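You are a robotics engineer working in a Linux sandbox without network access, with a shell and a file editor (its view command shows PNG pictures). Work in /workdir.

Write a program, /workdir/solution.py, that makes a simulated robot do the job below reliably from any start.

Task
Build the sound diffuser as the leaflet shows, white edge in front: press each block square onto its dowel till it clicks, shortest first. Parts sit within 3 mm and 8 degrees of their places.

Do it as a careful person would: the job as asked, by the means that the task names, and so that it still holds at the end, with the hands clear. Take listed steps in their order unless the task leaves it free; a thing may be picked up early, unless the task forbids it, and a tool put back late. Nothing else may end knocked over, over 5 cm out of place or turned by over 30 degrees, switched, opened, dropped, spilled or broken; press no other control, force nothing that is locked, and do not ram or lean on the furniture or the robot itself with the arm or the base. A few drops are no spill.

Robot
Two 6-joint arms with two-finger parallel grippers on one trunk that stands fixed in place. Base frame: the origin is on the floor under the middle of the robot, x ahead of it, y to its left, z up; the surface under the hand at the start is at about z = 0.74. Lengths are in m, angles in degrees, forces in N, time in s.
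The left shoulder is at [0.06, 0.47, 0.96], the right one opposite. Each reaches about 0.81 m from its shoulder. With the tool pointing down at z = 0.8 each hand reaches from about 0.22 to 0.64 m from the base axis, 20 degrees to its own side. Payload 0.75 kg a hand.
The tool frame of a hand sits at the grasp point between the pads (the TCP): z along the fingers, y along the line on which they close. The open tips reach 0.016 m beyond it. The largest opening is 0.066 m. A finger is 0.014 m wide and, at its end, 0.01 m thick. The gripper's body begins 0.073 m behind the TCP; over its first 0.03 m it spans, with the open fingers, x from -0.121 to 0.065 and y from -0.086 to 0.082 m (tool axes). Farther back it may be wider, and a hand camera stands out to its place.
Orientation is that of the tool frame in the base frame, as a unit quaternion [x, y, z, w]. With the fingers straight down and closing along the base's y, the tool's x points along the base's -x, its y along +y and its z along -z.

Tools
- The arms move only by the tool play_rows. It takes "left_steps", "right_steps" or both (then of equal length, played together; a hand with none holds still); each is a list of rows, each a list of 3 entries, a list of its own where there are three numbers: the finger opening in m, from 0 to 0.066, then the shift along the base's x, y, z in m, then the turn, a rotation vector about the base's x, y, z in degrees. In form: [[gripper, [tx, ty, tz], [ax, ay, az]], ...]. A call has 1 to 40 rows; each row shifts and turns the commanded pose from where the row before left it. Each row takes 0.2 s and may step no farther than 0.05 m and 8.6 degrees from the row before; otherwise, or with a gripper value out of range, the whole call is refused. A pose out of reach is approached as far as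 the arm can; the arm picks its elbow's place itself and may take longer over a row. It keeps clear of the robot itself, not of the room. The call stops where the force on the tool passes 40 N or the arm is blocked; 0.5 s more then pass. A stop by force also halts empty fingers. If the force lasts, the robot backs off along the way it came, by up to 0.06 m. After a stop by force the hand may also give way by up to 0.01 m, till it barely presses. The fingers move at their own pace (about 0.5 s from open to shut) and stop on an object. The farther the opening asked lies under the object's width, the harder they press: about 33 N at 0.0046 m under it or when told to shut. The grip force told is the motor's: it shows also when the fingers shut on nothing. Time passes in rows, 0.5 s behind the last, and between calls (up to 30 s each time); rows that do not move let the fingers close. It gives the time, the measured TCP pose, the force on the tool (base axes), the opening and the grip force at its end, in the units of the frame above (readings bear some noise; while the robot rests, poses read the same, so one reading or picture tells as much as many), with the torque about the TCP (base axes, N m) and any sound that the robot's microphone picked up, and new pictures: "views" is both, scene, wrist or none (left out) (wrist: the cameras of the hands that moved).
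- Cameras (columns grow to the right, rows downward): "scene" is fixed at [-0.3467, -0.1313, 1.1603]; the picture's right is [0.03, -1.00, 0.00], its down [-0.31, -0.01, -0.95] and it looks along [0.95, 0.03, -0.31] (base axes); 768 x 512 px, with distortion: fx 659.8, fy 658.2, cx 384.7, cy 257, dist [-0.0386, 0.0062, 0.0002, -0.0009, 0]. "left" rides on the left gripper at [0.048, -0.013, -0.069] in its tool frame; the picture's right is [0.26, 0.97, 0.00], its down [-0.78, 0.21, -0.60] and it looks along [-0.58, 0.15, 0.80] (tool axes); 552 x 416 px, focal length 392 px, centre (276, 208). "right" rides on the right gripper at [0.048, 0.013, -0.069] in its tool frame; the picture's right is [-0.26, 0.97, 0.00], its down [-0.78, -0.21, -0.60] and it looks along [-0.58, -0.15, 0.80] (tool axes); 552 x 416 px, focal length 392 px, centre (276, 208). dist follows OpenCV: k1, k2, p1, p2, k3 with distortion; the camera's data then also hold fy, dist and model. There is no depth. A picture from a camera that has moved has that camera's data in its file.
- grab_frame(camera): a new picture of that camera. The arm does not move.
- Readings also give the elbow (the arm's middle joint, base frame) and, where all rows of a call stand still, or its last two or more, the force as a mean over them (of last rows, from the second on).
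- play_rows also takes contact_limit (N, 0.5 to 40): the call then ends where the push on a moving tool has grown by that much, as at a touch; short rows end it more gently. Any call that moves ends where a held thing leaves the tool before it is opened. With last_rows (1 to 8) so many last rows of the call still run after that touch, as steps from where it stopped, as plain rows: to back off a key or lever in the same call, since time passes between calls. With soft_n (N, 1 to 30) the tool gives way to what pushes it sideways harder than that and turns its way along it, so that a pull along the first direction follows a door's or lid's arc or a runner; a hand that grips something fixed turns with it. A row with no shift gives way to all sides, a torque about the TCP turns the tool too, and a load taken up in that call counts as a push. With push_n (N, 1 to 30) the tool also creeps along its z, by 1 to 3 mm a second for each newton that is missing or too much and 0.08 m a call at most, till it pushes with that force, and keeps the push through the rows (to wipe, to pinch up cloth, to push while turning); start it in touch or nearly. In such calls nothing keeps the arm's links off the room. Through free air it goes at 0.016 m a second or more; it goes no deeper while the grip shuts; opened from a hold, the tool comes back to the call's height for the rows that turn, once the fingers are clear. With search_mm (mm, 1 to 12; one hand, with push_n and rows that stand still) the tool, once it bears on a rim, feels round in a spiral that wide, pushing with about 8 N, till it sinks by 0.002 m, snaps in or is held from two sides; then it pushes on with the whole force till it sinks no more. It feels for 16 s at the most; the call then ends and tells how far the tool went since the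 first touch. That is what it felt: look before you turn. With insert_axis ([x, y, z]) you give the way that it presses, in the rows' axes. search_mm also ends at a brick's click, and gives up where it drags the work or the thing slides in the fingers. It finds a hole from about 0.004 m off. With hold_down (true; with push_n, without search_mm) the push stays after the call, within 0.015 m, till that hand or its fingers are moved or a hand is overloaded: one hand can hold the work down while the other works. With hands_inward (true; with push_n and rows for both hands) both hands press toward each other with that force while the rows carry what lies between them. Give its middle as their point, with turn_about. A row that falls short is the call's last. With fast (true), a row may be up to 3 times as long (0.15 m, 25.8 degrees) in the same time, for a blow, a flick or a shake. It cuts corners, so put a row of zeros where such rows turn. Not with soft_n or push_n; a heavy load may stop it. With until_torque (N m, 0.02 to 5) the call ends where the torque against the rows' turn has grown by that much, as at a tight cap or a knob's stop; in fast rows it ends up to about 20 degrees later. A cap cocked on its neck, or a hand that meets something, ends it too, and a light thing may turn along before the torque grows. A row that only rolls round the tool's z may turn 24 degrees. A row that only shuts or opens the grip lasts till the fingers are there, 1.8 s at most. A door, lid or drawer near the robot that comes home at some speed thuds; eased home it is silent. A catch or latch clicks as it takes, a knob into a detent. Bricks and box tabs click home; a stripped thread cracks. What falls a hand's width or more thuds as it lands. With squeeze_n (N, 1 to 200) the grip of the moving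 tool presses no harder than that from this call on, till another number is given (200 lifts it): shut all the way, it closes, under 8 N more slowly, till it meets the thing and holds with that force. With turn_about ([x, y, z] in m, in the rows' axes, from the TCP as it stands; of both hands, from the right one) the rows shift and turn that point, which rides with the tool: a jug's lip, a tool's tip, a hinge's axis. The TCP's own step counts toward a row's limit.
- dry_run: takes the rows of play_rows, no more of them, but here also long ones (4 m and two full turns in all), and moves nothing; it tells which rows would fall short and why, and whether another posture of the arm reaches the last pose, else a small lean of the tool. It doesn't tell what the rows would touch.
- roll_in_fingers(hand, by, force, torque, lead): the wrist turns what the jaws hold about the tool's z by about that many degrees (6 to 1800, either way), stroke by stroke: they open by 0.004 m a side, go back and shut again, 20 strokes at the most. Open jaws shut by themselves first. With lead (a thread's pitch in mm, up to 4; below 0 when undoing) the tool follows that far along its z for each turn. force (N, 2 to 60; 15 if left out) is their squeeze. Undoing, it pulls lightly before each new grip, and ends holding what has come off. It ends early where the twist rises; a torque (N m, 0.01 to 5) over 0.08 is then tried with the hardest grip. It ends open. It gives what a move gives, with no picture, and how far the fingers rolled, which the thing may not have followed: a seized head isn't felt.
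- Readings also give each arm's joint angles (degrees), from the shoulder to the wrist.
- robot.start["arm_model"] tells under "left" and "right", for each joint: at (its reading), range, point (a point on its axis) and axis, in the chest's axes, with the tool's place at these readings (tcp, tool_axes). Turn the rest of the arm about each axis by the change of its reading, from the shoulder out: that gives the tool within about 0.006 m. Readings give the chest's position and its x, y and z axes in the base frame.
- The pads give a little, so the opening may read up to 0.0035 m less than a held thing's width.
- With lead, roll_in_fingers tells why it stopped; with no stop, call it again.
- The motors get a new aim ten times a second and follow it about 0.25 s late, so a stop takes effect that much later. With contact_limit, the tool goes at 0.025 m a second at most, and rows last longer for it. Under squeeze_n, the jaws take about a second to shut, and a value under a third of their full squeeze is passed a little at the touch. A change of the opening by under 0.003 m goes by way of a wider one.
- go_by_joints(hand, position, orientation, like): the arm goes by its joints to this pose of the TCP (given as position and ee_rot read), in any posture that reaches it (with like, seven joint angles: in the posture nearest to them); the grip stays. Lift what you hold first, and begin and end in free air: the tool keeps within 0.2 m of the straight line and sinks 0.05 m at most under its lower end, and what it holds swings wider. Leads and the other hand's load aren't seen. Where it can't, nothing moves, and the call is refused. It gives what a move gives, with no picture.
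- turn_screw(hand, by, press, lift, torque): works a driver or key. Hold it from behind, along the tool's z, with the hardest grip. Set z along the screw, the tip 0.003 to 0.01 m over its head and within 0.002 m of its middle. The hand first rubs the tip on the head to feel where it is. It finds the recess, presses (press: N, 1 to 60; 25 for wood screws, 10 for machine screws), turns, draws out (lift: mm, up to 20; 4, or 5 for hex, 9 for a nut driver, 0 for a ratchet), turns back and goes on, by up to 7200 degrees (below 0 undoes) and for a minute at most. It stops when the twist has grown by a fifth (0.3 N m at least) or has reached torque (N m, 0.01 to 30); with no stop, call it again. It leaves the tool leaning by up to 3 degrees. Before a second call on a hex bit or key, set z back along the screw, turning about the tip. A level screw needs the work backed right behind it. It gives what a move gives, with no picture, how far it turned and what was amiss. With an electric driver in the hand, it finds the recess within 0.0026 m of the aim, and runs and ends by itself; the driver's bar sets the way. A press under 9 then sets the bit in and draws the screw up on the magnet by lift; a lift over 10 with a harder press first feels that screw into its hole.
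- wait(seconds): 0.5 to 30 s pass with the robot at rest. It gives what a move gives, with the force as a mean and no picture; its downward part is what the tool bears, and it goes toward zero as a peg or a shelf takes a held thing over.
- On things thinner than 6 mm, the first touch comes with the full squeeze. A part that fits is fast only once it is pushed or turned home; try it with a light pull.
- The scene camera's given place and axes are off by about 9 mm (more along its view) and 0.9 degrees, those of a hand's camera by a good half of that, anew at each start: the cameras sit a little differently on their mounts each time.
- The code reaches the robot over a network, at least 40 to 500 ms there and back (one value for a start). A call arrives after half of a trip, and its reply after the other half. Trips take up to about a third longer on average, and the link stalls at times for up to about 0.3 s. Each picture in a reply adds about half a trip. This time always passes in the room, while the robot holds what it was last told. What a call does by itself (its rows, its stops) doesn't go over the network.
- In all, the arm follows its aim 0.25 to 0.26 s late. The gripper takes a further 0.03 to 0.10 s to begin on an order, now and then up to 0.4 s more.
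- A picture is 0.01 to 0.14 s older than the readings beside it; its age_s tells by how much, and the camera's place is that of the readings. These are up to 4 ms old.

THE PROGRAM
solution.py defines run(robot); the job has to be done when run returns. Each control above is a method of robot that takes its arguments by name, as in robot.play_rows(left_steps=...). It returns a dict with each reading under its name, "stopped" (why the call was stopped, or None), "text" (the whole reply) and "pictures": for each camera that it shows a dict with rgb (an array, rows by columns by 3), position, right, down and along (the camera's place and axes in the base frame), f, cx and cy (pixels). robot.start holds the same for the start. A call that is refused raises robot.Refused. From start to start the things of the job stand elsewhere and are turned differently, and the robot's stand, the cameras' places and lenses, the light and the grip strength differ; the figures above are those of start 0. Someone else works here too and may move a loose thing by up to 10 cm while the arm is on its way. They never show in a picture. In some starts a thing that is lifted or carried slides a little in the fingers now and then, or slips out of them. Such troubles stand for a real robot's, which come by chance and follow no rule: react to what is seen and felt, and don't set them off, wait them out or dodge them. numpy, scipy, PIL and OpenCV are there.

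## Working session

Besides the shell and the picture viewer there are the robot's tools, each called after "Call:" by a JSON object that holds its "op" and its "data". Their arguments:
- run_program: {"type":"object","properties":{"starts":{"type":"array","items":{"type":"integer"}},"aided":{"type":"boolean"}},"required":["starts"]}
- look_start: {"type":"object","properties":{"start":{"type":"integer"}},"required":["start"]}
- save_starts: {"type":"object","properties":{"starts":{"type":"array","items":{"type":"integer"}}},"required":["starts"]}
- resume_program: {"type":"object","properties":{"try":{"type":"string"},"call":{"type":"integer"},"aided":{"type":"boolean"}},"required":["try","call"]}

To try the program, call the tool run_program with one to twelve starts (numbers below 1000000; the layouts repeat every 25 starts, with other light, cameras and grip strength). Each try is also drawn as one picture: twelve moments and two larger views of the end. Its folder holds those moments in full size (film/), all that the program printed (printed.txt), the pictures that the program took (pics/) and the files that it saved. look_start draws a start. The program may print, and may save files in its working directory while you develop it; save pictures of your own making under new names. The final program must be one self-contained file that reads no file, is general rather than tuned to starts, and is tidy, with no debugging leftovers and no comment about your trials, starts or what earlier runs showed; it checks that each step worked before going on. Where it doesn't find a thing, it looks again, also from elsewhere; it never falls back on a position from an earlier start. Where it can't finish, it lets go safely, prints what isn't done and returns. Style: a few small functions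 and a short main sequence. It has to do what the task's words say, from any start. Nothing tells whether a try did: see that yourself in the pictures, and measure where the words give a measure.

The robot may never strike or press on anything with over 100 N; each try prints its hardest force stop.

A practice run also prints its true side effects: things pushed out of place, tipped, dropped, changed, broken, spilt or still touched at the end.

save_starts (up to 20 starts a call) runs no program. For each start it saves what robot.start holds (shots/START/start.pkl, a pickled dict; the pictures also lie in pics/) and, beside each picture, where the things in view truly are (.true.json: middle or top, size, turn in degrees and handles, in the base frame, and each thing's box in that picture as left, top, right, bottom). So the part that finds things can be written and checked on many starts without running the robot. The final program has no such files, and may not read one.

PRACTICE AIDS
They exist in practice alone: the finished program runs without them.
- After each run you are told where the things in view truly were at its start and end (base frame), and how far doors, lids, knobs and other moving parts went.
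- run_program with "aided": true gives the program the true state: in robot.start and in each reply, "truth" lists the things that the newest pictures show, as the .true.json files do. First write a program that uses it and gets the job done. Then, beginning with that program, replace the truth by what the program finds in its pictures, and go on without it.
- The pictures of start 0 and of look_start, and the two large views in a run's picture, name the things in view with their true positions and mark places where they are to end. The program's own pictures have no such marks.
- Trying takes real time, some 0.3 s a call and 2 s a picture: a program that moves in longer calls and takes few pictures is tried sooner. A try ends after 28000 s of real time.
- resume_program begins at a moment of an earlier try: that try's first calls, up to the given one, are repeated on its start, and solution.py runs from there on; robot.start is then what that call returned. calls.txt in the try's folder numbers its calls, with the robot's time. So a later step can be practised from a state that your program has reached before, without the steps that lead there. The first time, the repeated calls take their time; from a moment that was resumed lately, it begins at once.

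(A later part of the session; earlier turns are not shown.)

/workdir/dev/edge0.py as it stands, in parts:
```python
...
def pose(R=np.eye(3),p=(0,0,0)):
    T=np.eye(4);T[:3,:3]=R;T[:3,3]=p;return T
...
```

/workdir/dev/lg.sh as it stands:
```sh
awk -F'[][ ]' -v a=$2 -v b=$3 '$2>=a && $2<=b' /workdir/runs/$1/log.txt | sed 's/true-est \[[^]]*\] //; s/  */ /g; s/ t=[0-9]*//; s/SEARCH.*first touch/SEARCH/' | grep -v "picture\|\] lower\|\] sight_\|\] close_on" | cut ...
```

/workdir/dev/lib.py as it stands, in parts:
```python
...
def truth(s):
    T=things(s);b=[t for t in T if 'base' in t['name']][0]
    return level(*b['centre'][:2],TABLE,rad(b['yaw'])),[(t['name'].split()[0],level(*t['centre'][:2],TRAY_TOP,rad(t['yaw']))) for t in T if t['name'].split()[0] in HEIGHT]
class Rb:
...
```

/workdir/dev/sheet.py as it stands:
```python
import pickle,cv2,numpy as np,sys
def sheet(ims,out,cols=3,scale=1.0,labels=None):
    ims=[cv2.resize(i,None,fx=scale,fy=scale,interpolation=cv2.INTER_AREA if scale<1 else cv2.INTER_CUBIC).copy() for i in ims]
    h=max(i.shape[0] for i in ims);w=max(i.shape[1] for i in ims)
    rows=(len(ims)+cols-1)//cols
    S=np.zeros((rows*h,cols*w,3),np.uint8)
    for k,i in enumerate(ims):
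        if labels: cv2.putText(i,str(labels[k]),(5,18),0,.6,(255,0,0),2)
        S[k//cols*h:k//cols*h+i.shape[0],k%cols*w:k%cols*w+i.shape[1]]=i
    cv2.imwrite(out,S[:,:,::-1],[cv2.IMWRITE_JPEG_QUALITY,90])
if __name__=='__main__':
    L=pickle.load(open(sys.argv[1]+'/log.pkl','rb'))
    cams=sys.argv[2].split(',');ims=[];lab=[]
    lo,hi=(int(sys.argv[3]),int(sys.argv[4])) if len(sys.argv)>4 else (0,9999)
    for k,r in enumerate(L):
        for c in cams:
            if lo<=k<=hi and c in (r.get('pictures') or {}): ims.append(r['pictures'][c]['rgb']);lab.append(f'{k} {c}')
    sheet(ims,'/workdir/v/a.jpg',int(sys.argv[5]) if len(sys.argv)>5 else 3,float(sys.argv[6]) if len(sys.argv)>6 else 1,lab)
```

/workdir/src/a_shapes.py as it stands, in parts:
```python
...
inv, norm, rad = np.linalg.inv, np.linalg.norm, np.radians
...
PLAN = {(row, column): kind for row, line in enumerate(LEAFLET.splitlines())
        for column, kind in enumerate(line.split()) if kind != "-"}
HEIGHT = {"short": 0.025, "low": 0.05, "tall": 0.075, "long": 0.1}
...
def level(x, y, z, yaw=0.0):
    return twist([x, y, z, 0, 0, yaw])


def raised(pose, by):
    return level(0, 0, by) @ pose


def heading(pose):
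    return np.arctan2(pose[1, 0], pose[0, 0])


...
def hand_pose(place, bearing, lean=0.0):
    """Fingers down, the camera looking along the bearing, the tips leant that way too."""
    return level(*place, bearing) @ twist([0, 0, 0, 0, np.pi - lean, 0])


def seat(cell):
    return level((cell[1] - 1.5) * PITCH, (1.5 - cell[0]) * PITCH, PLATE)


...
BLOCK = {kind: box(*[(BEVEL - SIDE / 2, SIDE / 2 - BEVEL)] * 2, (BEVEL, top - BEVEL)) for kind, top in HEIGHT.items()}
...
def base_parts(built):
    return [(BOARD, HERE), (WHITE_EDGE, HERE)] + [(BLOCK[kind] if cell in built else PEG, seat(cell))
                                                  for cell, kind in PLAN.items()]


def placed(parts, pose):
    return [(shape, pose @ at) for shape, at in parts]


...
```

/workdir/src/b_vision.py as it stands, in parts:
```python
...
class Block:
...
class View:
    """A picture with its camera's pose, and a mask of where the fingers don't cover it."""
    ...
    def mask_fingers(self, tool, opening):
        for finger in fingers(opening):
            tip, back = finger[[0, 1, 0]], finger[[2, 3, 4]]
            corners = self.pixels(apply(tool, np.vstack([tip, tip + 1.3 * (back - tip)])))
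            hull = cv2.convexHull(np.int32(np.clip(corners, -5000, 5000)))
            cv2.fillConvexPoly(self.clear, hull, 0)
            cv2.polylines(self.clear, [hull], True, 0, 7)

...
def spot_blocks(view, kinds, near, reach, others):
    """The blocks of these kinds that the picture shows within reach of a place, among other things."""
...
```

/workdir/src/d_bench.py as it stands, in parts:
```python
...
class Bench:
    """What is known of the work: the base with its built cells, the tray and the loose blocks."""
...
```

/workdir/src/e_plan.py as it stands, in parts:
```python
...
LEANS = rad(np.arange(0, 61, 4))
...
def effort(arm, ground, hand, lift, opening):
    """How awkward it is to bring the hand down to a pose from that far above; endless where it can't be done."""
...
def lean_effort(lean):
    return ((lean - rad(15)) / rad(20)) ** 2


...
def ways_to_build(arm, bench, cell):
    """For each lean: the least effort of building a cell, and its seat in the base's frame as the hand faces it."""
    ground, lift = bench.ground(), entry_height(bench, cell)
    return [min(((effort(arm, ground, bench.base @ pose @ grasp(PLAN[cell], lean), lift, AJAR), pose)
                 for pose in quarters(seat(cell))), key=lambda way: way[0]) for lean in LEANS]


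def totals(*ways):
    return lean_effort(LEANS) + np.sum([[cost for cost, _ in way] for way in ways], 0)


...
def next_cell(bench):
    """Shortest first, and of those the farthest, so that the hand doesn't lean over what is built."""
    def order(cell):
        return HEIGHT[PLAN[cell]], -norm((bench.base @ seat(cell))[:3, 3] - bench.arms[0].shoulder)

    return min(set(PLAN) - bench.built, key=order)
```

```bash
cd /workdir && sh dev/lg.sh 016_start17 300 328 150; echo; sh dev/lg.sh 016_start2 385 412 150
```

```text
[300] est [-0.3 0.1 72.5] [-0.1 -0.4 0. ] F [2.1 0.9 0.9] tilt 1 TRUE mid [-0.7 2.1 72. ] yaw 0
[301] est [ 0.3 -0. 67.1] [-0.1 -0.4 0.1] F [1.1 0. 1.9] tilt 1 TRUE mid [-0.7 2.1 67. ] yaw 0
[302] est [-0.6 -0.5 60.5] [-0.1 0. -0. ] F [-0.6 0.4 2.1] tilt 1 TRUE mid [-1.2 1.3 60. ] yaw -1
[303] est [ 0. -0.4 54.7] [ 0.2 -0. -0.3] F [1.3 0.3 1.3] tilt 1 TRUE mid [-0.4 0.8 55. ] yaw -1
[304] est [ 0.3 -0.6 49. ] [ 0.2 -0. -0.2] F [1.4 0.7 1.8] tilt 1 TRUE mid [-0.4 0.8 49. ] yaw -1
[305] est [ 0.2 -0.6 42.9] [ 0.1 -0.1 -0.3] F [ 1.1 -0.3 1.6] tilt 1 TRUE mid [-0.4 0.8 43. ] yaw -1
[306] est [-0.2 -0.4 36.9] [-0.1 -0.1 0. ] F [0.1 1.6 1.3] tilt 1 TRUE mid [-1.2 1.3 37. ] yaw -1
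[307] est [ 0.2 -1. 31.8] [-0.4 -0.2 -0.1] F [ 2. -0.4 2.1] tilt 1 TRUE mid [-1.2 1.3 32. ] yaw -1
[308] est [ 0.2 -0.3 27.8] [-0.4 -0.5 -0.1] F [1.9 0.1 2.3] tilt 1 TRUE mid [-1.2 1.3 28. ] yaw -1
[309] est [ 0.1 0.5 22.7] [ 0.1 -0.4 0.1] F [ 2.4 -0.9 2.4] tilt 1 TRUE mid [-1.2 1.3 23. ] yaw 0
[310] est [-0. 0.6 16.8] [ 0. -0.2 0.2] F [2.9 0.5 2.5] tilt 1 TRUE mid [-1.2 1.3 17. ] yaw 0
[311] est [ 0.7 0.7 13.8] [ 0.2 -0.5 0.2] F [ 1.6 -0.5 8.5] tilt 1 TRUE mid [-1.2 1.3 14. ] yaw 0
[312] est [-1.6 1.1 13.9] [0.3 0.1 0.2] F [2.8 0.4 1. ] tilt 0 TRUE mid [-2.1 1.9 14. ] yaw 0
[313] HEARD pop STOPPED None
[313] est [-3.4 -0. 28.8] [ 0.2 0.7 -0.1] F [ 0.6 0.5 -4.5] tilt 0 TRUE mid [-2.6 1. 29. ] yaw -1
[314] est [-1.7 0.7 24.7] [0.3 0.4 0.1] F [ 2.4 -1. 2. ] tilt 0 TRUE mid [-1.2 1.3 25. ] yaw -1
[315] est [-1.7 -0.8 20.3] [-0. 0.2 -0. ] F [ 1.1 -0.1 2.1] tilt 0 TRUE mid [-1. -0.1 20. ] yaw -1
[316] est [-1.2 -0. 13.3] [ 0. -0.1 -0. ] F [1.8 0.2 1.5] tilt 1 TRUE mid [-0.4 0.8 13. ] yaw -1
[317] est [-1.3 -0.4 7.3] [0.1 0. 0.1] F [-0.3 -0.8 1.6] tilt 1 TRUE mid [-0.4 0.8 7. ] yaw 0
[318] est [-0.7 -0.2 1.9] [-0.2 -0.1 -0. ] F [ 0.7 -0.4 1.8] tilt 1 TRUE mid [-0.4 0.8 2. ] yaw -1
[319] HEARD snap STOPPED None
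[319] est [ 0.7 -0.4 0. ] [-0.1 -0.5 0.1] F [-0.6 0.2 6.5] tilt 0 TRUE mid [-0.4 0.8 -0. ] yaw -1
[319] leave_fast 
[319] release 
[323] -> fit q 0.87 n 1216 (627.0 -201.9 739.3 y-56.7 t0.2)
[323] -> (627.0 -201.9 739.3 y-56.7 t0.2) yaw 0.7 tilt 0
[323] pick right long (494.3 98.9 749.0 y44.2 t0.0) lean 44
[324] -> (494.3 98.4 753.3 y44.2 t0.0) yaw 0.8 tilt 0

[385] est [-0.3 -0.5 38.3] [ 0. -0.1 -0.1] F [ 0.5 -0.7 1.8] tilt 0 TRUE mid [-0.2 -0.3 33. ] yaw 0
[386] est [-0.1 -0.8 32. ] [ 0.1 0. -0.1] F [0.8 0.4 1.5] tilt 0 TRUE mid [-0.2 -0.3 27. ] yaw 0
[387] est [-0. 1.4 24.4] [0.1 0.5 0.1] F [-1.8 0.7 0.9] tilt 1 TRUE mid [ 0.1 1.9 19. ] yaw 0
[388] est [ 1.9 1. 20.4] [ 0.1 -0. 0.1] F [0.4 0.4 1.3] tilt 0 TRUE mid [ 1.7 0.8 15. ] yaw 0
[389] est [ 1.5 -0.1 19.8] [ 0.1 -0. 0.1] F [-0.2 0.4 1. ] tilt 0 TRUE mid [ 1.1 -0. 14. ] yaw 0
[390] est [ 0.5 -0. 15.3] [ 0.3 -0.1 0.2] F [0.6 0. 1.9] tilt 0 TRUE mid [ 0.3 0.5 10. ] yaw 0
[391] est [ 0.3 -0.5 8.9] [ 0.1 -0. 0.1] F [-0.3 0.7 3.5] tilt 0 TRUE mid [0.3 0.5 3. ] yaw 0
[392] HEARD snap STOPPED None
[392] est [ 0.9 -0.3 5.6] [-0. -0.3 0.1] F [ 2.1 -0.1 7.5] tilt 0 TRUE mid [-0.5 1.1 -0. ] yaw 0
[393] est [ 1.8 -0.7 5.4] [-0.2 -0.9 -0. ] F [ 1.3 0.5 11.9] tilt 0 TRUE mid [ 0.3 0.5 -0. ] yaw 0
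[394] est [ 1.8 -0.7 5.2] [-0.2 -0.8 -0.2] F [-14.4 1.8 14.4] tilt 0 TRUE mid [ 0.3 0.5 -0. ] yaw 0
[395] est [ 1.9 -0.7 5.1] [-0.2 -0.8 -0.2] F [-11.7 1.7 17.4] tilt 0 TRUE mid [ 0.3 0.5 -0. ] yaw 0
[396] est [-0.9 -0.4 5.6] [ 0.1 0.4 -0.1] F [-3.4 1.1 -2.1] tilt 0 TRUE mid [-1.1 0.3 -0. ] yaw 0
[397] SEARCH: [-0.0007, 0.0005, -0.0021]']
[397] est [ 1.8 -2.2 3.5] [-1.4 -1.2 -0.3] F [ 9.9 -9.2 7.5] tilt 0 TRUE mid [-0. -0.1 -0. ] yaw 0
[398] est [ 1.8 -2.2 3.5] [-1.4 -1.2 -0.3] F [ 9.7 -8.3 7. ] tilt 0 TRUE mid [-0. -0.1 -0. ] yaw 0
[399] est [-7.7 4.8 3.9] [-0.8 0.7 -0.7] F [ 4.2 -6.2 -6.4] tilt 0 TRUE mid [ 0.2 0.1 -0. ] yaw 0
[400] est [-5. 5.7 3.6] [-0.6 0.2 -0.1] F [-10.9 -4.6 2.9] tilt 0 TRUE mid [-0. -0.1 -0. ] yaw 0
[401] est [-3. 5.7 3.1] [-0.4 -0. 0.5] F [-17.9 -2.6 8.5] tilt 0 TRUE mid [-0. -0.1 -0. ] yaw 0
[402] est [-1.6 5.8 2.7] [ 0.1 -0. 0.7] F [-18.1 -2.1 14.4] tilt 0 TRUE mid [ 1.4 0.2 -0. ] yaw 0
[403] est [ 2.5 6.3 -0.7] [ 0.4 -0.6 0.9] F [-17.6 -2.1 15.6] tilt 0 TRUE mid [ 0.5 0.8 -0. ] yaw 0
[404] est [ 4.3 6. -2.3] [ 0.3 -0.8 0.9] F [-9.8 0. 17.2] tilt 0 TRUE mid [-0.5 1.1 -0. ] yaw -1
[405] est [ 1. 6.3 -2. ] [0.3 0.1 1. ] F [-1.8 -0.1 -2.1] tilt 0 TRUE mid [-1.1 0.3 -0. ] yaw -1
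[406] SEARCH: [-0.0001, -0.0001, -0.0012]']
[406] est [ 3.5 6.5 -3.2] [ 0.3 -1. -0.4] F [-5.9 -2.8 12.1] tilt 0 TRUE mid [-0. -0.1 -0. ] yaw 0
[407] est [ 3.5 6.5 -3.2] [ 0.3 -1. -0.4] F [-6.1 -3.1 11.1] tilt 0 TRUE mid [-0. -0.1 -0. ] yaw 0
[408] HEARD pop STOPPED None
[408] est [-0.1 7.2 -1. ] [ 0.1 -0.1 0.6] F [ 0.9 -2.1 -5.4] tilt 0 TRUE mid [-0.3 1.3 2. ] yaw 1
[409] HEARD snap STOPPED None
[409] est [ 0.4 6.8 -3.3] [ 0.2 -0.1 1.3] F [-3.6 -2.3 5.8] tilt 0 TRUE mid [ 0.5 0.8 -0. ] yaw 2
[409] leave_fast 
[409] release 
[411] relay 
[411] pick left long (423.6 222.4 749.0 y-45.0 t0.0) lean 16
```

```bash
cd /workdir && grep -n "MISHAP" runs/015_start13/log.txt runs/016_*/log.txt | cut -c1-160; python - <<'E'
import sys; sys.path.insert(0,'dev')
from lib import *
L=pickle.load(open('runs/015_start13/log.pkl','rb'))
C=L['calls']
for i,c in enumerate(C):
    if i and C[i-1]['load'] and not c['load'] and 'release' not in c['stack']:
        for j in range(i-1,i+2):
            d=C[j];print(j+1,d['stack'],d['t'],d['rows'],d['tool'][:3,3]*1000,d['width'],d['heard'],d['text'] and [l for l in d['text'].splitlines() if 'stop' in l])
        print(np.cumsum(c['steps'][:,:3],0)*1000)
# forces in close_on
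F=[]
for run in glob.glob('runs/016_*'):
    C=pickle.load(open(run+'/log.pkl','rb'))['calls']
    for i,c in enumerate(C):
        if c['stack'][-1:]==['close_on'] and C[i-1]['stack'][-1:]==['pick']:
            F.append([C[j]['force'][2] for j in range(i-1,i+3)])
F=np.array(F);print(F.mean(0),F.std(0),F.max(0),F.min(0), np.diff(F,axis=1).max(0))
E
```

```text
runs/015_start13/log.txt:334:[244 t=499]      MISHAP the block is not in the fingers
runs/015_start13/log.txt:348:[257 t=537]      MISHAP the block is not in the fingers
runs/016_start14/log.txt:275:[187 t=407]        MISHAP the fingers missed a low block
runs/016_start17/log.txt:519:[366 t=595]        MISHAP a long block is not where it was
runs/016_start17/log.txt:531:[374 t=622]        MISHAP a long block is not where it was
runs/016_start17/log.txt:543:[382 t=650]        MISHAP a long block is not where it was
runs/016_start17/log.txt:555:[390 t=679]        MISHAP a long block is not where it was
runs/016_start17/log.txt:567:[398 t=708]        MISHAP a long block is not where it was
runs/016_start17/log.txt:579:[406 t=735]        MISHAP a long block is not where it was
runs/016_start17/log.txt:591:[414 t=761]        MISHAP a long block is not where it was
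runs/016_start17/log.txt:603:[422 t=790]        MISHAP a long block is not where it was
runs/016_start24/log.txt:255:[167 t=307]        MISHAP stopped in row 2 (left hand): the force on the tool passed its limit at 55 N (the readings are from after
[0.45 1.99 2.08 1.95] [1.2  3.1  0.54 0.77] [ 2.6 36.8  3.5  7.3] [-2.8 -2.1  0.7  0.1] [37.1  4.4  6. ]
```

```bash
cd /workdir && python - <<'E'
import sys; sys.path.insert(0,'dev')
from lib import *
L=pickle.load(open('runs/015_start13/log.pkl','rb'))
C=L['calls']
for i in (243,256):
    for j in range(i-1,i+2):
        d=C[j];print(j+1,d['side'],d['stack'],d['t'],d['rows'],d['tool'][:3,3]*1000,d['width'],d['heard'],d['text'] and [l for l in d['text'].splitlines() if 'stop' in l])
    print(np.cumsum(C[i]['steps'][:,:3],0)[:8]*1000)
# retry lifts
for run in sorted(glob.glob('runs/01[56]_*')):
    C=pickle.load(open(run+'/log.pkl','rb'))['calls']
    for i,c in enumerate(C[:-2]):
        if c['stack'][-1:]==['lower'] and C[i+1]['stack'][-1:]==['press_home'] and C[i+2]['stack'][-1:]==['press_home'] and not C[i+2]['o']:
            P=[C[j]['tool']@C[j]['held'] for j in range(i-1,i+4)]
            t=c['tool'];w=t[:3,3]-.2*t[:3,2]-(0.06,-0.47,.96);R=level(0,0,0,np.arctan2(w[1],w[0]))[:3,:3]
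            print(run[5:],i+1,c['load'],'lean %.0f'%np.degrees(np.arccos(-t[2,2])),*[np.round((p[:3,3]-P[0][:3,3])@R*1000,1) for p in P[1:]],np.round(C[i+1]['steps'][0,2]*1000,1))
E
sed -n 325,352p runs/015_start13/log.txt | cut -c1-200
```

```text
243 left ['relay', 'pick'] 496.2 3 [437.57 202.19 823.8 ] 0.0371 None None
244 left ['relay', 'put_down'] 498.7 24 [440.38 194.71 916.46] 0.0001 None ['stopped in row 9 (left hand): the held thing left the tool; the commanded pose is now the measured one']
245 left ['recover'] 500.9 3 [440.39 195.52 916.56] 0.056 None None
[234 t=475]    est [ 2.3 -0.8 -0.1] [-0.2  1.3  0.1] F [4.7 0.8 4.4] true-est [-4.3 -5.1  0.9] tilt 2 TRUE mid [1.  0.2 0.5] yaw 0
[234 t=475]    release 
[236 t=479]  relay 
[236 t=479]    pick left tall (431.0 206.6 749.0 y45.4 t0.0) lean 16
[236 t=479]      sight_block 
[238 t=489]        picture 52 left
[238 t=489]       -> (439.7 203.4 749.3 y45.8 t0.0) true-est [-4.7 -2.4 -0.8] yaw -0.8 tilt 0
[243 t=496]    put_down (483.4 66.0 749.0 y-44.0 t0.0)
[244 t=499]      HEARD None STOPPED stopped in row 9 (left hand): the held thing left the tool; the commanded pose is now the measured one
[244 t=499]      MISHAP the block is not in the fingers
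[244 t=499]  recover 
[246 t=502]  survey 
[248 t=510]    picture 53 right
[249 t=515]    picture 54 right
[249 t=515]   -> missing {} tray (434.7 159.5 740.0 y-44.0 t0.0)
        tall(481 158 749) long(480 256 749) long(529 207 749) tall(419 205 749) tall(382 254 749) long(431 305 749)
[249 t=515]  relay 
[249 t=515]    pick left tall (418.5 204.9 749.0 y-41.4 t0.0) lean 16
[249 t=515]      sight_block 
[251 t=527]        picture 55 left
[251 t=527]       -> (425.4 201.7 749.0 y-41.2 t0.0) true-est [-3.4 -1.7 -0.5] yaw -0.8 tilt 0
[256 t=535]    put_down (483.4 66.0 749.0 y-44.0 t0.0)
[257 t=537]      HEARD None STOPPED stopped in row 9 (left hand): the held thing left the tool; the commanded pose is now the measured one
[257 t=537]      MISHAP the block is not in the fingers
[257 t=537]  recover 
[259 t=540]  survey 
[261 t=548]    picture 56 right
[262 t=553]    picture 57 rightTraceback (most recent call last):
  File "<stdin>", line 8, in <module>
KeyError: 'steps'
```

```bash
cd /workdir && cat > dev/t_draw.py <<'E'
from lib import *
for s in range(25):
    b=Bench(Rb(s));B,bl=truth(s);b.blocks=[Block(k,p) for k,p in bl];b.surveyed=True;arm=b.arms[0]
    d=arm.shoulder-B[:3,3];d[2]=0;far=max(norm(((B@seat(c))[:3,3]-arm.shoulder)[:2]) for c in PLAN)
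    line=f"{s} d {norm(d)*1000:.0f} far {far*1000:.0f} yaw {np.degrees(heading(B)):.0f} az {np.degrees(np.arctan2(-d[1],-d[0])):.0f} |"
    for shift,turn in ((0,0),(.04,0),(.035,-10)):
        if shift and norm(d)<.62: break
        b.base=level(*(d/norm(d)*shift))@B@level(0,0,0,rad(turn));b.built=set();out=[]
        while len(b.built)<15:
            c=next_cell(b);w=ways_to_build(arm,b,c);t=totals(w);out.append('X' if np.isinf(t.min()) else f'{np.degrees(LEANS[t.argmin()]):.0f}'+('!' if w[t.argmin()][0]>=1 else ''));b.built.add(c)
        line+=' '+' '.join(out[i] for i in (0,1,4,5,8,9,12,13))+' |'
    print(line)
E
python dev/t_draw.py
```

```text
0 d 595 far 676 yaw -36 az 27 | 24! 16! 36 20 28 20 24 24 |
1 d 592 far 656 yaw -57 az 34 | 20! 16! 24 24 28 16 20 16 |
2 d 615 far 681 yaw -53 az 34 | 28! 16! 32 28 32 24 24 20 |
3 d 625 far 694 yaw -51 az 32 | 36! 20! 36 32 32 28 28 24 | 20! 16! 24 20 24 16 16 16 | 20! 16! 24 24 28 16 20 16 |
4 d 639 far 712 yaw -46 az 32 | 36! 20! 40 36 36 32 32 28 | 24! 16! 28 24 24 20 24 16 | 24! 16! 28 24 28 20 24 16 |
5 d 664 far 733 yaw -41 az 43 | 44! 28! 48 44 44 36 40 32 | 32! 20! 36 32 32 28 28 24 | 32! 24! 32 32 36 28 28 20 |
6 d 628 far 709 yaw -34 az 29 | 36! 16! 48 32 36 28 36 36 | 24! 16! 32 20 24 16 24 20 | 24! 16! 28 20 20 20 20 20 |
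7 d 589 far 659 yaw -49 az 33 | 20! 16! 24 20 24 16 20 16 |
8 d 694 far 773 yaw -33 az 34 | X 36! X 56 60 52 52 52 | 44! 24! 56 40 44 36 40 40 | 44! 28! 48 40 40 40 40 36 |
9 d 595 far 673 yaw -44 az 27 | 24! 16! 32 24 20 24 24 20 |
10 d 551 far 627 yaw -47 az 26 | 16! 16! 16 16 16 16 16 16 |
11 d 609 far 684 yaw -48 az 27 | 28! 16! 32 28 28 24 24 20 |
12 d 626 far 691 yaw -48 az 39 | 36! 20! 36 32 36 24 28 20 | 20! 16! 24 20 24 16 16 16 | 20! 16! 24 20 28 16 20 16 |
13 d 643 far 707 yaw -51 az 37 | 36! 24! 40 36 40 28 32 24 | 24! 16! 28 24 28 20 20 16 | 24! 20! 28 24 32 20 24 16 |
14 d 650 far 723 yaw -35 az 42 | 40! 24! 48 40 40 36 36 32 | 28! 16! 32 28 28 24 24 20 | 28! 16! 32 28 32 24 24 20 |
15 d 616 far 685 yaw -50 az 33 | 28! 16! 32 28 32 24 28 20 |
16 d 687 far 763 yaw -34 az 38 | X 32! X 52 48 52 48 44 | 40! 20! 48 36 36 36 36 32 | 40! 24! 44 40 40 36 36 28 |
17 d 629 far 698 yaw -56 az 27 | 36! 20! 36 32 36 28 28 24 | 20! 16! 24 20 24 16 20 16 | 20! 16! 24 24 28 16 20 16 |
18 d 574 far 654 yaw -41 az 26 | 20! 16! 24 16 20 16 16 16 |
19 d 596 far 670 yaw -48 az 27 | 24! 16! 28 24 24 20 20 20 |
20 d 569 far 649 yaw -40 az 25 | 16! 16! 24 16 16 16 16 16 |
21 d 681 far 745 yaw -50 az 39 | X 36! 52 48 52 40 44 36 | 36! 24! 40 36 40 28 32 24 | 36! 28! 40 36 44 32 32 28 |
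22 d 630 far 700 yaw -49 az 32 | 36! 20! 36 32 36 28 28 24 | 20! 16! 24 20 24 16 20 16 | 24! 16! 24 24 28 16 20 16 |
23 d 679 far 743 yaw -54 az 37 | 48! 36! 48 48 52 40 40 32 | 36! 24! 36 36 40 28 32 24 | 36! 32! 40 36 44 32 32 28 |
24 d 639 far 713 yaw -39 az 37 | 36! 20! 44 36 36 32 32 28 | 24! 16! 32 24 24 24 24 20 | 24! 16! 28 24 28 20 24 16 |
```

```bash
cd /workdir && cat > dev/t_tamp.py <<'E'
from lib import *
def plan_tamp(arm, bench, cell):
    ground, top = bench.ground(), bench.base @ raised(seat(cell), HEIGHT[PLAN[cell]] + 0.004)
    best=(np.inf,None)
    for x, y, lean, turn in product((0,-0.012, 0.012), (0,-0.012, 0.012), LEANS[::2], range(8)):
        hand = top @ level(x, y, 0, turn*np.pi/4) @ hand_pose((0,0,0.007*np.sin(lean)), 0, lean) @ level(0,0,-0.0175)
        c=effort(arm, ground, hand, 0.03, 0)+0.2*lean_effort(lean)+20*np.hypot(x,y)
        if c<best[0]: best=(c,(x,y,np.degrees(lean),turn))
    return best
for s in [10,0,17,24,14]:
    b=Bench(Rb(s));B,bl=truth(s);b.surveyed=True;arm=b.arms[0];b.base=B;out=[];n=0
    while len(b.built)<15:
        c=next_cell(b);b.built.add(c)
        for o in b.built:
            if abs(o[0]-c[0])+abs(o[1]-c[1])==1:
                cost,w=plan_tamp(arm,b,o);n+=1
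                if cost>1: out.append(f'{c}->{o}:{cost:.1f}')
    print(s,n,' '.join(out))
E
python dev/t_tamp.py
```

```text
10 20 (3, 2)->(3, 1):1.4 (1, 2)->(0, 2):inf (1, 2)->(2, 2):1.1 (2, 3)->(2, 2):1.4 (2, 0)->(1, 0):2.1
0 20 (0, 1)->(0, 2):1.1 (1, 3)->(0, 3):1.6 (1, 1)->(0, 1):1.0 (3, 2)->(3, 1):1.4 (1, 2)->(0, 2):inf (1, 2)->(2, 2):1.2 (2, 3)->(2, 2):1.4 (2, 3)->(1, 3):1.5 (2, 0)->(1, 0):2.0
17 20 (0, 1)->(0, 2):1.1 (1, 3)->(0, 3):inf (1, 1)->(0, 1):inf (3, 2)->(3, 1):1.5 (1, 2)->(0, 2):inf (1, 2)->(2, 2):1.3 (2, 3)->(2, 2):1.4 (2, 3)->(1, 3):1.5 (2, 0)->(1, 0):inf
24 20 (0, 3)->(0, 2):1.0 (0, 1)->(0, 2):1.1 (0, 0)->(0, 1):1.0 (1, 3)->(0, 3):inf (1, 1)->(0, 1):inf (3, 2)->(3, 1):1.4 (1, 2)->(0, 2):inf (1, 2)->(2, 2):1.4 (2, 3)->(2, 2):1.4 (2, 3)->(1, 3):inf (2, 0)->(1, 0):inf
14 20 (0, 3)->(0, 2):1.1 (0, 1)->(0, 2):1.1 (0, 0)->(0, 1):1.1 (1, 3)->(0, 3):inf (1, 1)->(0, 1):inf (3, 2)->(3, 1):1.7 (1, 2)->(0, 2):inf (1, 2)->(2, 2):1.4 (1, 2)->(1, 3):1.1 (2, 3)->(2, 2):1.5 (2, 3)->(1, 3):inf (2, 0)->(1, 0):inf
```

```bash
cd /workdir && python - <<'E'
import sys; sys.path.insert(0,'dev')
from lib import *
for run in sorted(glob.glob('runs/016_*')):
    C=pickle.load(open(run+'/log.pkl','rb'))['calls']
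    for i,c in enumerate(C[:-3]):
        if c['stack'][-1:]==['lower'] and C[i+1]['stack'][-1:]==['press_home'] and C[i+2]['stack'][-1:]==['press_home']:
            P=[C[j]['tool']@C[j]['held'] for j in range(i-1,i+4)]
            t=c['tool'];w=t[:3,3]-.2*t[:3,2]-(0.06,-0.47,.96);R=level(0,0,0,np.arctan2(w[1],w[0]))[:3,:3]
            print(run[8:],i+1,c['load'],'lean %.0f'%np.degrees(np.arccos(-t[2,2])),*[np.round((p[:3,3]-P[0][:3,3])@R*1000,1) for p in P[1:]],np.round(C[i+1]['steps'][0,2]*1000,1),'S' if C[i+2]['o'] else '')
# release lifts
D=[]
for run in sorted(glob.glob('runs/016_*')):
    C=pickle.load(open(run+'/log.pkl','rb'))['calls']
    for i,c in enumerate(C[:-3]):
        if c['stack'][-2:]==['leave_fast','release'] and C[i+1]['stack'][-1:]!=['release']:
            t=c['tool'];w=t[:3,3]-.2*t[:3,2]-(0.06,-0.47,.96);R=level(0,0,0,np.arctan2(w[1],w[0]))[:3,:3]
            D.append(np.r_[(C[i-1]['tool'][:3,3]-C[i-2]['tool'][:3,3])@R*1000,(c['tool'][:3,3]-C[i-1]['tool'][:3,3])@R*1000])
D=np.array(D);print(D.mean(0),D.std(0))
E
python dev/presses.py 016
```

```text
_start1 204 tall lean 33 [ 2.1 -0.7 -2.2] [ 2.1 -0.6 -2.3] [ 0.6  0.1 10.2] [-0.4  2.   5.9] 6.2 
_start10 167 tall lean 21 [ 0.9  0.6 -5.3] [-0.9  0.8 -6.7] [1.7 1.2 8.7] [0.9 0.9 3.7] 4.6 
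_start10 320 long lean 46 [ 1.6  0.3 -1. ] [ 1.1  0.3 -1. ] [ 2.  -1.1 12.6] [ 1.9  0.2 13.9] 7.1 
_start14 114 low lean 48 [ 0.7 -1.  -4.2] [-0.2 -1.  -4.8] [ 2.4 -1.3 10.9] [ 2.6 -2.1  8.8] 6.0 
_start14 122 low lean 50 [ 2.8  0.7 -0.3] [-0.4  0.5 -4.8] [ -0.   -0.1 -13.1] [ -0.3  -0.8 -12.9] 12.9 S
_start14 250 tall lean 42 [ 2.6 -0.2 -0.5] [-3.2  0.3 -7.3] [ -2.5   0.8 -13. ] [ -2.4  -0.  -13. ] 12.3 S
_start14 290 tall lean 37 [ 1.9  0.5 -2.2] [ 0.8  0.9 -3.4] [ 1.9  2.5 11.2] [ 2.6  0.8 12.7] 7.0 
_start14 339 tall lean 33 [-1.3 -0.3 -4.8] [-3.6 -0.5 -5.2] [-0.4 -1.7 13. ] [-0.5 -0.5 13.6] 11.4 
_start14 346 tall lean 33 [ 0.5 -0.2 -3. ] [-0.7 -0.2 -3.7] [1.  0.5 7.9] [1.1 0.5 8.4] 6.7 
_start17 70 short lean 11 [ 0.4 -0.1 -0.3] [ 0.5  0.1 -0.1] [ 2.2  0.1 11. ] [0.4 0.6 4.1] 5.7 
_start17 95 low lean 36 [-0.2 -0.7 -0.4] [-2.2 -1.2 -1.3] [-0.9 -3.  13.6] [-3.7 -1.   5.1] 5.5 
_start17 102 low lean 37 [ 0.8  0.2 -0.7] [-1.9 -0.2 -2.3] [ -1.3  -0.1 -12.9] [ -1.3   0.2 -12.9] 15.3 S
_start17 289 long lean 41 [ 2.4 -0.6 -0.4] [-0.2 -2.1 -1. ] [ 0.2 -5.5 10.8] [-0.5 -2.8  7. ] 9.8 
_start17 295 long lean 41 [ 2.   0.8 -0.6] [ 1.2  0.5 -0.5] [ 0.3  0.3 11.4] [-2.5  0.1  2.9] 7.1 
_start17 311 long lean 41 [ 0.7  0.2 -3. ] [-1.7  0.2 -2.9] [-3.1 -1.3 12. ] [-1.7 -0.3  8. ] 13.3 
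_start17 353 long lean 45 [ 2.   0.4 -0. ] [-5.  -0.8 -7.6] [ -5.6  -1.1 -12.5] [ -3.9  -1.4 -12.2] 14.5 S
_start2 24 short lean 31 [ 3.4 -1.4 -1.7] [ 3.  -0.7 -1.5] [ 4.6 -1.2 -9.8] [  3.1  -1.4 -11.8] 4.6 S
_start2 85 short lean 15 [ 1.   0.5 -1.9] [-0.1  1.2 -2.3] [ -0.    1.9 -14.7] [  0.3   2.2 -16.9] 7.4 S
_start2 327 long lean 24 [-0.4  1.1 -4.3] [-0.5  1.  -3.9] [ 3.9  1.  10.8] [1.3 0.5 5.5] 6.3 
_start2 382 long lean 17 [-0.5 -0.9 -6.4] [-3.4 -0.7 -6.5] [-0.2 -2.1  9.9] [-1.2 -2.1  7. ] 5.8 
_start2 395 long lean 17 [ 0.1  0.  -0.1] [-2.7 -0.1  0.4] [ 0.2 -1.4 -1.7] [ 0.2 -1.4 -1.7] 23.9 S
_start2 404 long lean 18 [ 1.8 -0.1 -1.6] [-1.5 -0.3 -1.3] [ 0.9  0.3 -2.5] [ 0.9  0.3 -2.5] 23.8 S
_start24 22 short lean 36 [ 1.9  1.1 -1.1] [ 1.5  0.8 -1.2] [ 2.1  0.1 10.1] [1.6 1.4 7.1] 4.9 
_start24 28 short lean 36 [ 1.3 -1.1 -2.6] [ 1.5 -1.  -2.5] [ 0.7 -1.4 10.2] [-1.9 -1.4 -1.4] 6.8 
_start24 103 low lean 45 [ 0.6  0.2 -5.5] [ 0.5  0.3 -6. ] [ 1.1 -0.9  2.6] [-1.4  0.8 -2. ] 5.1 
_start4 181 tall lean 37 [ 0.5 -0.3 -0.7] [-1.6 -0.2 -1.7] [ 0.8  0.6 14.3] [-1.4 -1.   6.7] 8.4 
_start4 187 tall lean 37 [ 0.6  1.5 -1.3] [ 0.3  1.4 -2.4] [ 0.9  2.7 10.2] [0.5 1.9 7.7] 5.1 
_start4 192 tall lean 37 [ 2.2 -0.4 -2.9] [ 1.4 -0.2 -3.4] [  5.9   0.2 -15.8] [  6.2  -0.6 -16.1] 5.6 S
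_start4 335 long lean 32 [ 0.7 -1.2 -3.7] [ 0.5 -1.2 -4.4] [ 1.9 -1.9  7.7] [ 2.2 -0.4  9.9] 4.5 
_start4 435 long lean 21 [-0.9 -1.2 -1.6] [-2.5 -1.7 -1.2] [-2.  -3.7 14.3] [-1.1 -3.2 15.2] 5.6 
[-0.65 -0.05 -2.45  1.5  -0.09 31.65] [1.04 0.99 1.42 1.43 0.83 2.63]
runs/016_start1
runs/016_start10
runs/016_start14
  105 (0, 3) low lean 48 n 19 bias [ 0.4 -0.1] last [-1.6  0.9 18.2] end [ 0.6 -0.4 -0.4] stall [ 3.6 -0.6 12.4] S 1 L 1 ['snap']
  235 (0, 0) tall lean 40 n 17 bias [0.1 0.2] last [ 0.5 -0.9 17.8] end [-1.2  0.5 -0.4] stall [ 3.7 -1.3 12.1] S 1 L 1 ['snap']
runs/016_start17
  87 (0, 3) low lean 36 n 17 bias [0.4 0.9] last [ 1.8 -1.6 17.7] end [-0.3 -1.2 -0.1] stall [ 1.7 -1.5 12.2] S 1 L 1 ['snap']
  280 (1, 2) long lean 40 n 39 bias [-0.5  1.1] last [-1.7 -0.8 20.3] end [ 0.7 -0.4  0. ] stall [ 0.7  0.7 13.8] S 0 L 1 ['pop', 'snap']
  329 (2, 3) long lean 44 n 26 bias [-0.4  0.6] last [-0.2  0.4 17.5] end [-3.3  0.1 -0.2] stall [ 2.3 -0.6 12.3] S 1 L 1 ['snap']
runs/016_start2
  18 (0, 2) short lean 28 n 14 bias [-0.2 -0.6] last [-3.4  2.  14.5] end [-0.  -3.1 -8.6] stall  S 1 L 1 ['snap']
  79 (3, 1) short lean 16 n 8 bias [0.6 0.1] last [ 1.  -2.5 17.7] end [-0.6 -0.6  0.3] stall [ 0.7  0.6 13.1] S 1 L 1 ['snap']
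  363 (2, 3) long lean 16 n 46 bias [-0.1  0.4] last [ 0.5 -0.  15.3] end [ 0.4  6.8 -3.3] stall  S 2 L 1 ['snap', 'pop', 'snap']
runs/016_start24
runs/016_start4
  167 (0, 0) tall lean 36 n 27 bias [0.1 0.3] last [-1.5 -0.5 16.1] end [ 4.4 -1.1  0.2] stall [ 1.6 -0.5 13.5] S 1 L 1 ['snap']
runs/016_start7
111 mean [ 0.1  0.3 -0.6 -0.2] sd [0.5 0.5 0.9 0.9]
```

```bash
cd /workdir && cat >> dev/lib.py <<'E'
def event_view(run,e):
    v=View(dict(f=e['f'],cx=e['centre'][0]+.5,cy=e['centre'][1]+.5,rgb=cv2.imread(f"{run}/v{e['n']:03d}.png")[:,:,::-1]),e['pose']);v.mask_fingers(e['tool'],e['width']);return v
def events(pattern):
    for run in sorted(glob.glob(f'/workdir/runs/{pattern}')):
        if os.path.exists(run+'/log.pkl'):
            for e in pickle.load(open(run+'/log.pkl','rb'))['events']: yield run,e
E
cat > dev/t_stray.py <<'E'
from lib import *
n=Counter();t0=time.time()
for run,e in events('016_*'):
    if e['stack'][-1] not in ('sight_block','calibrate') or not e['blocks']: continue
    if 'start17' in run and e['side']=='left': continue
    v=event_view(run,e);eye,s=v.pose[:3,3],v.pose[:3,2];mid=eye+s*(0.78-eye[2])/s[2]
    near=min(e['blocks'],key=lambda b:norm(b[1][:3,3]-mid))[1][:3,3]
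    parts=placed(base_parts(e['built']),e['base'])+[(BLOCK[k],p) for k,p in e['blocks']]
    f=spot_blocks(v,list({k for k,p in e['blocks']}),near,0.09,parts);n[e['stack'][-1]]+=1
    for b in f: print(run[-12:],e['n'],e['stack'][-1],e['side'],b.kind,b.pose[:3,3]*1000,np.degrees(heading(b.pose)))
print(n,time.time()-t0)
E
python dev/t_stray.py
```

```text
s/016_start1 32 sight_block right long [451.93 164.63 752.29] 27.25928535312633
/016_start14 40 sight_block right low [365.24  30.78 746.3 ] 45.71483616558417
/016_start24 34 calibrate left tall [377.33 157.3  749.63] 43.235293902231774
/016_start24 36 calibrate left tall [374.92 156.29 748.81] 43.849888437248445
Counter({'sight_block': 140, 'calibrate': 42}) 204.41908431053162
```

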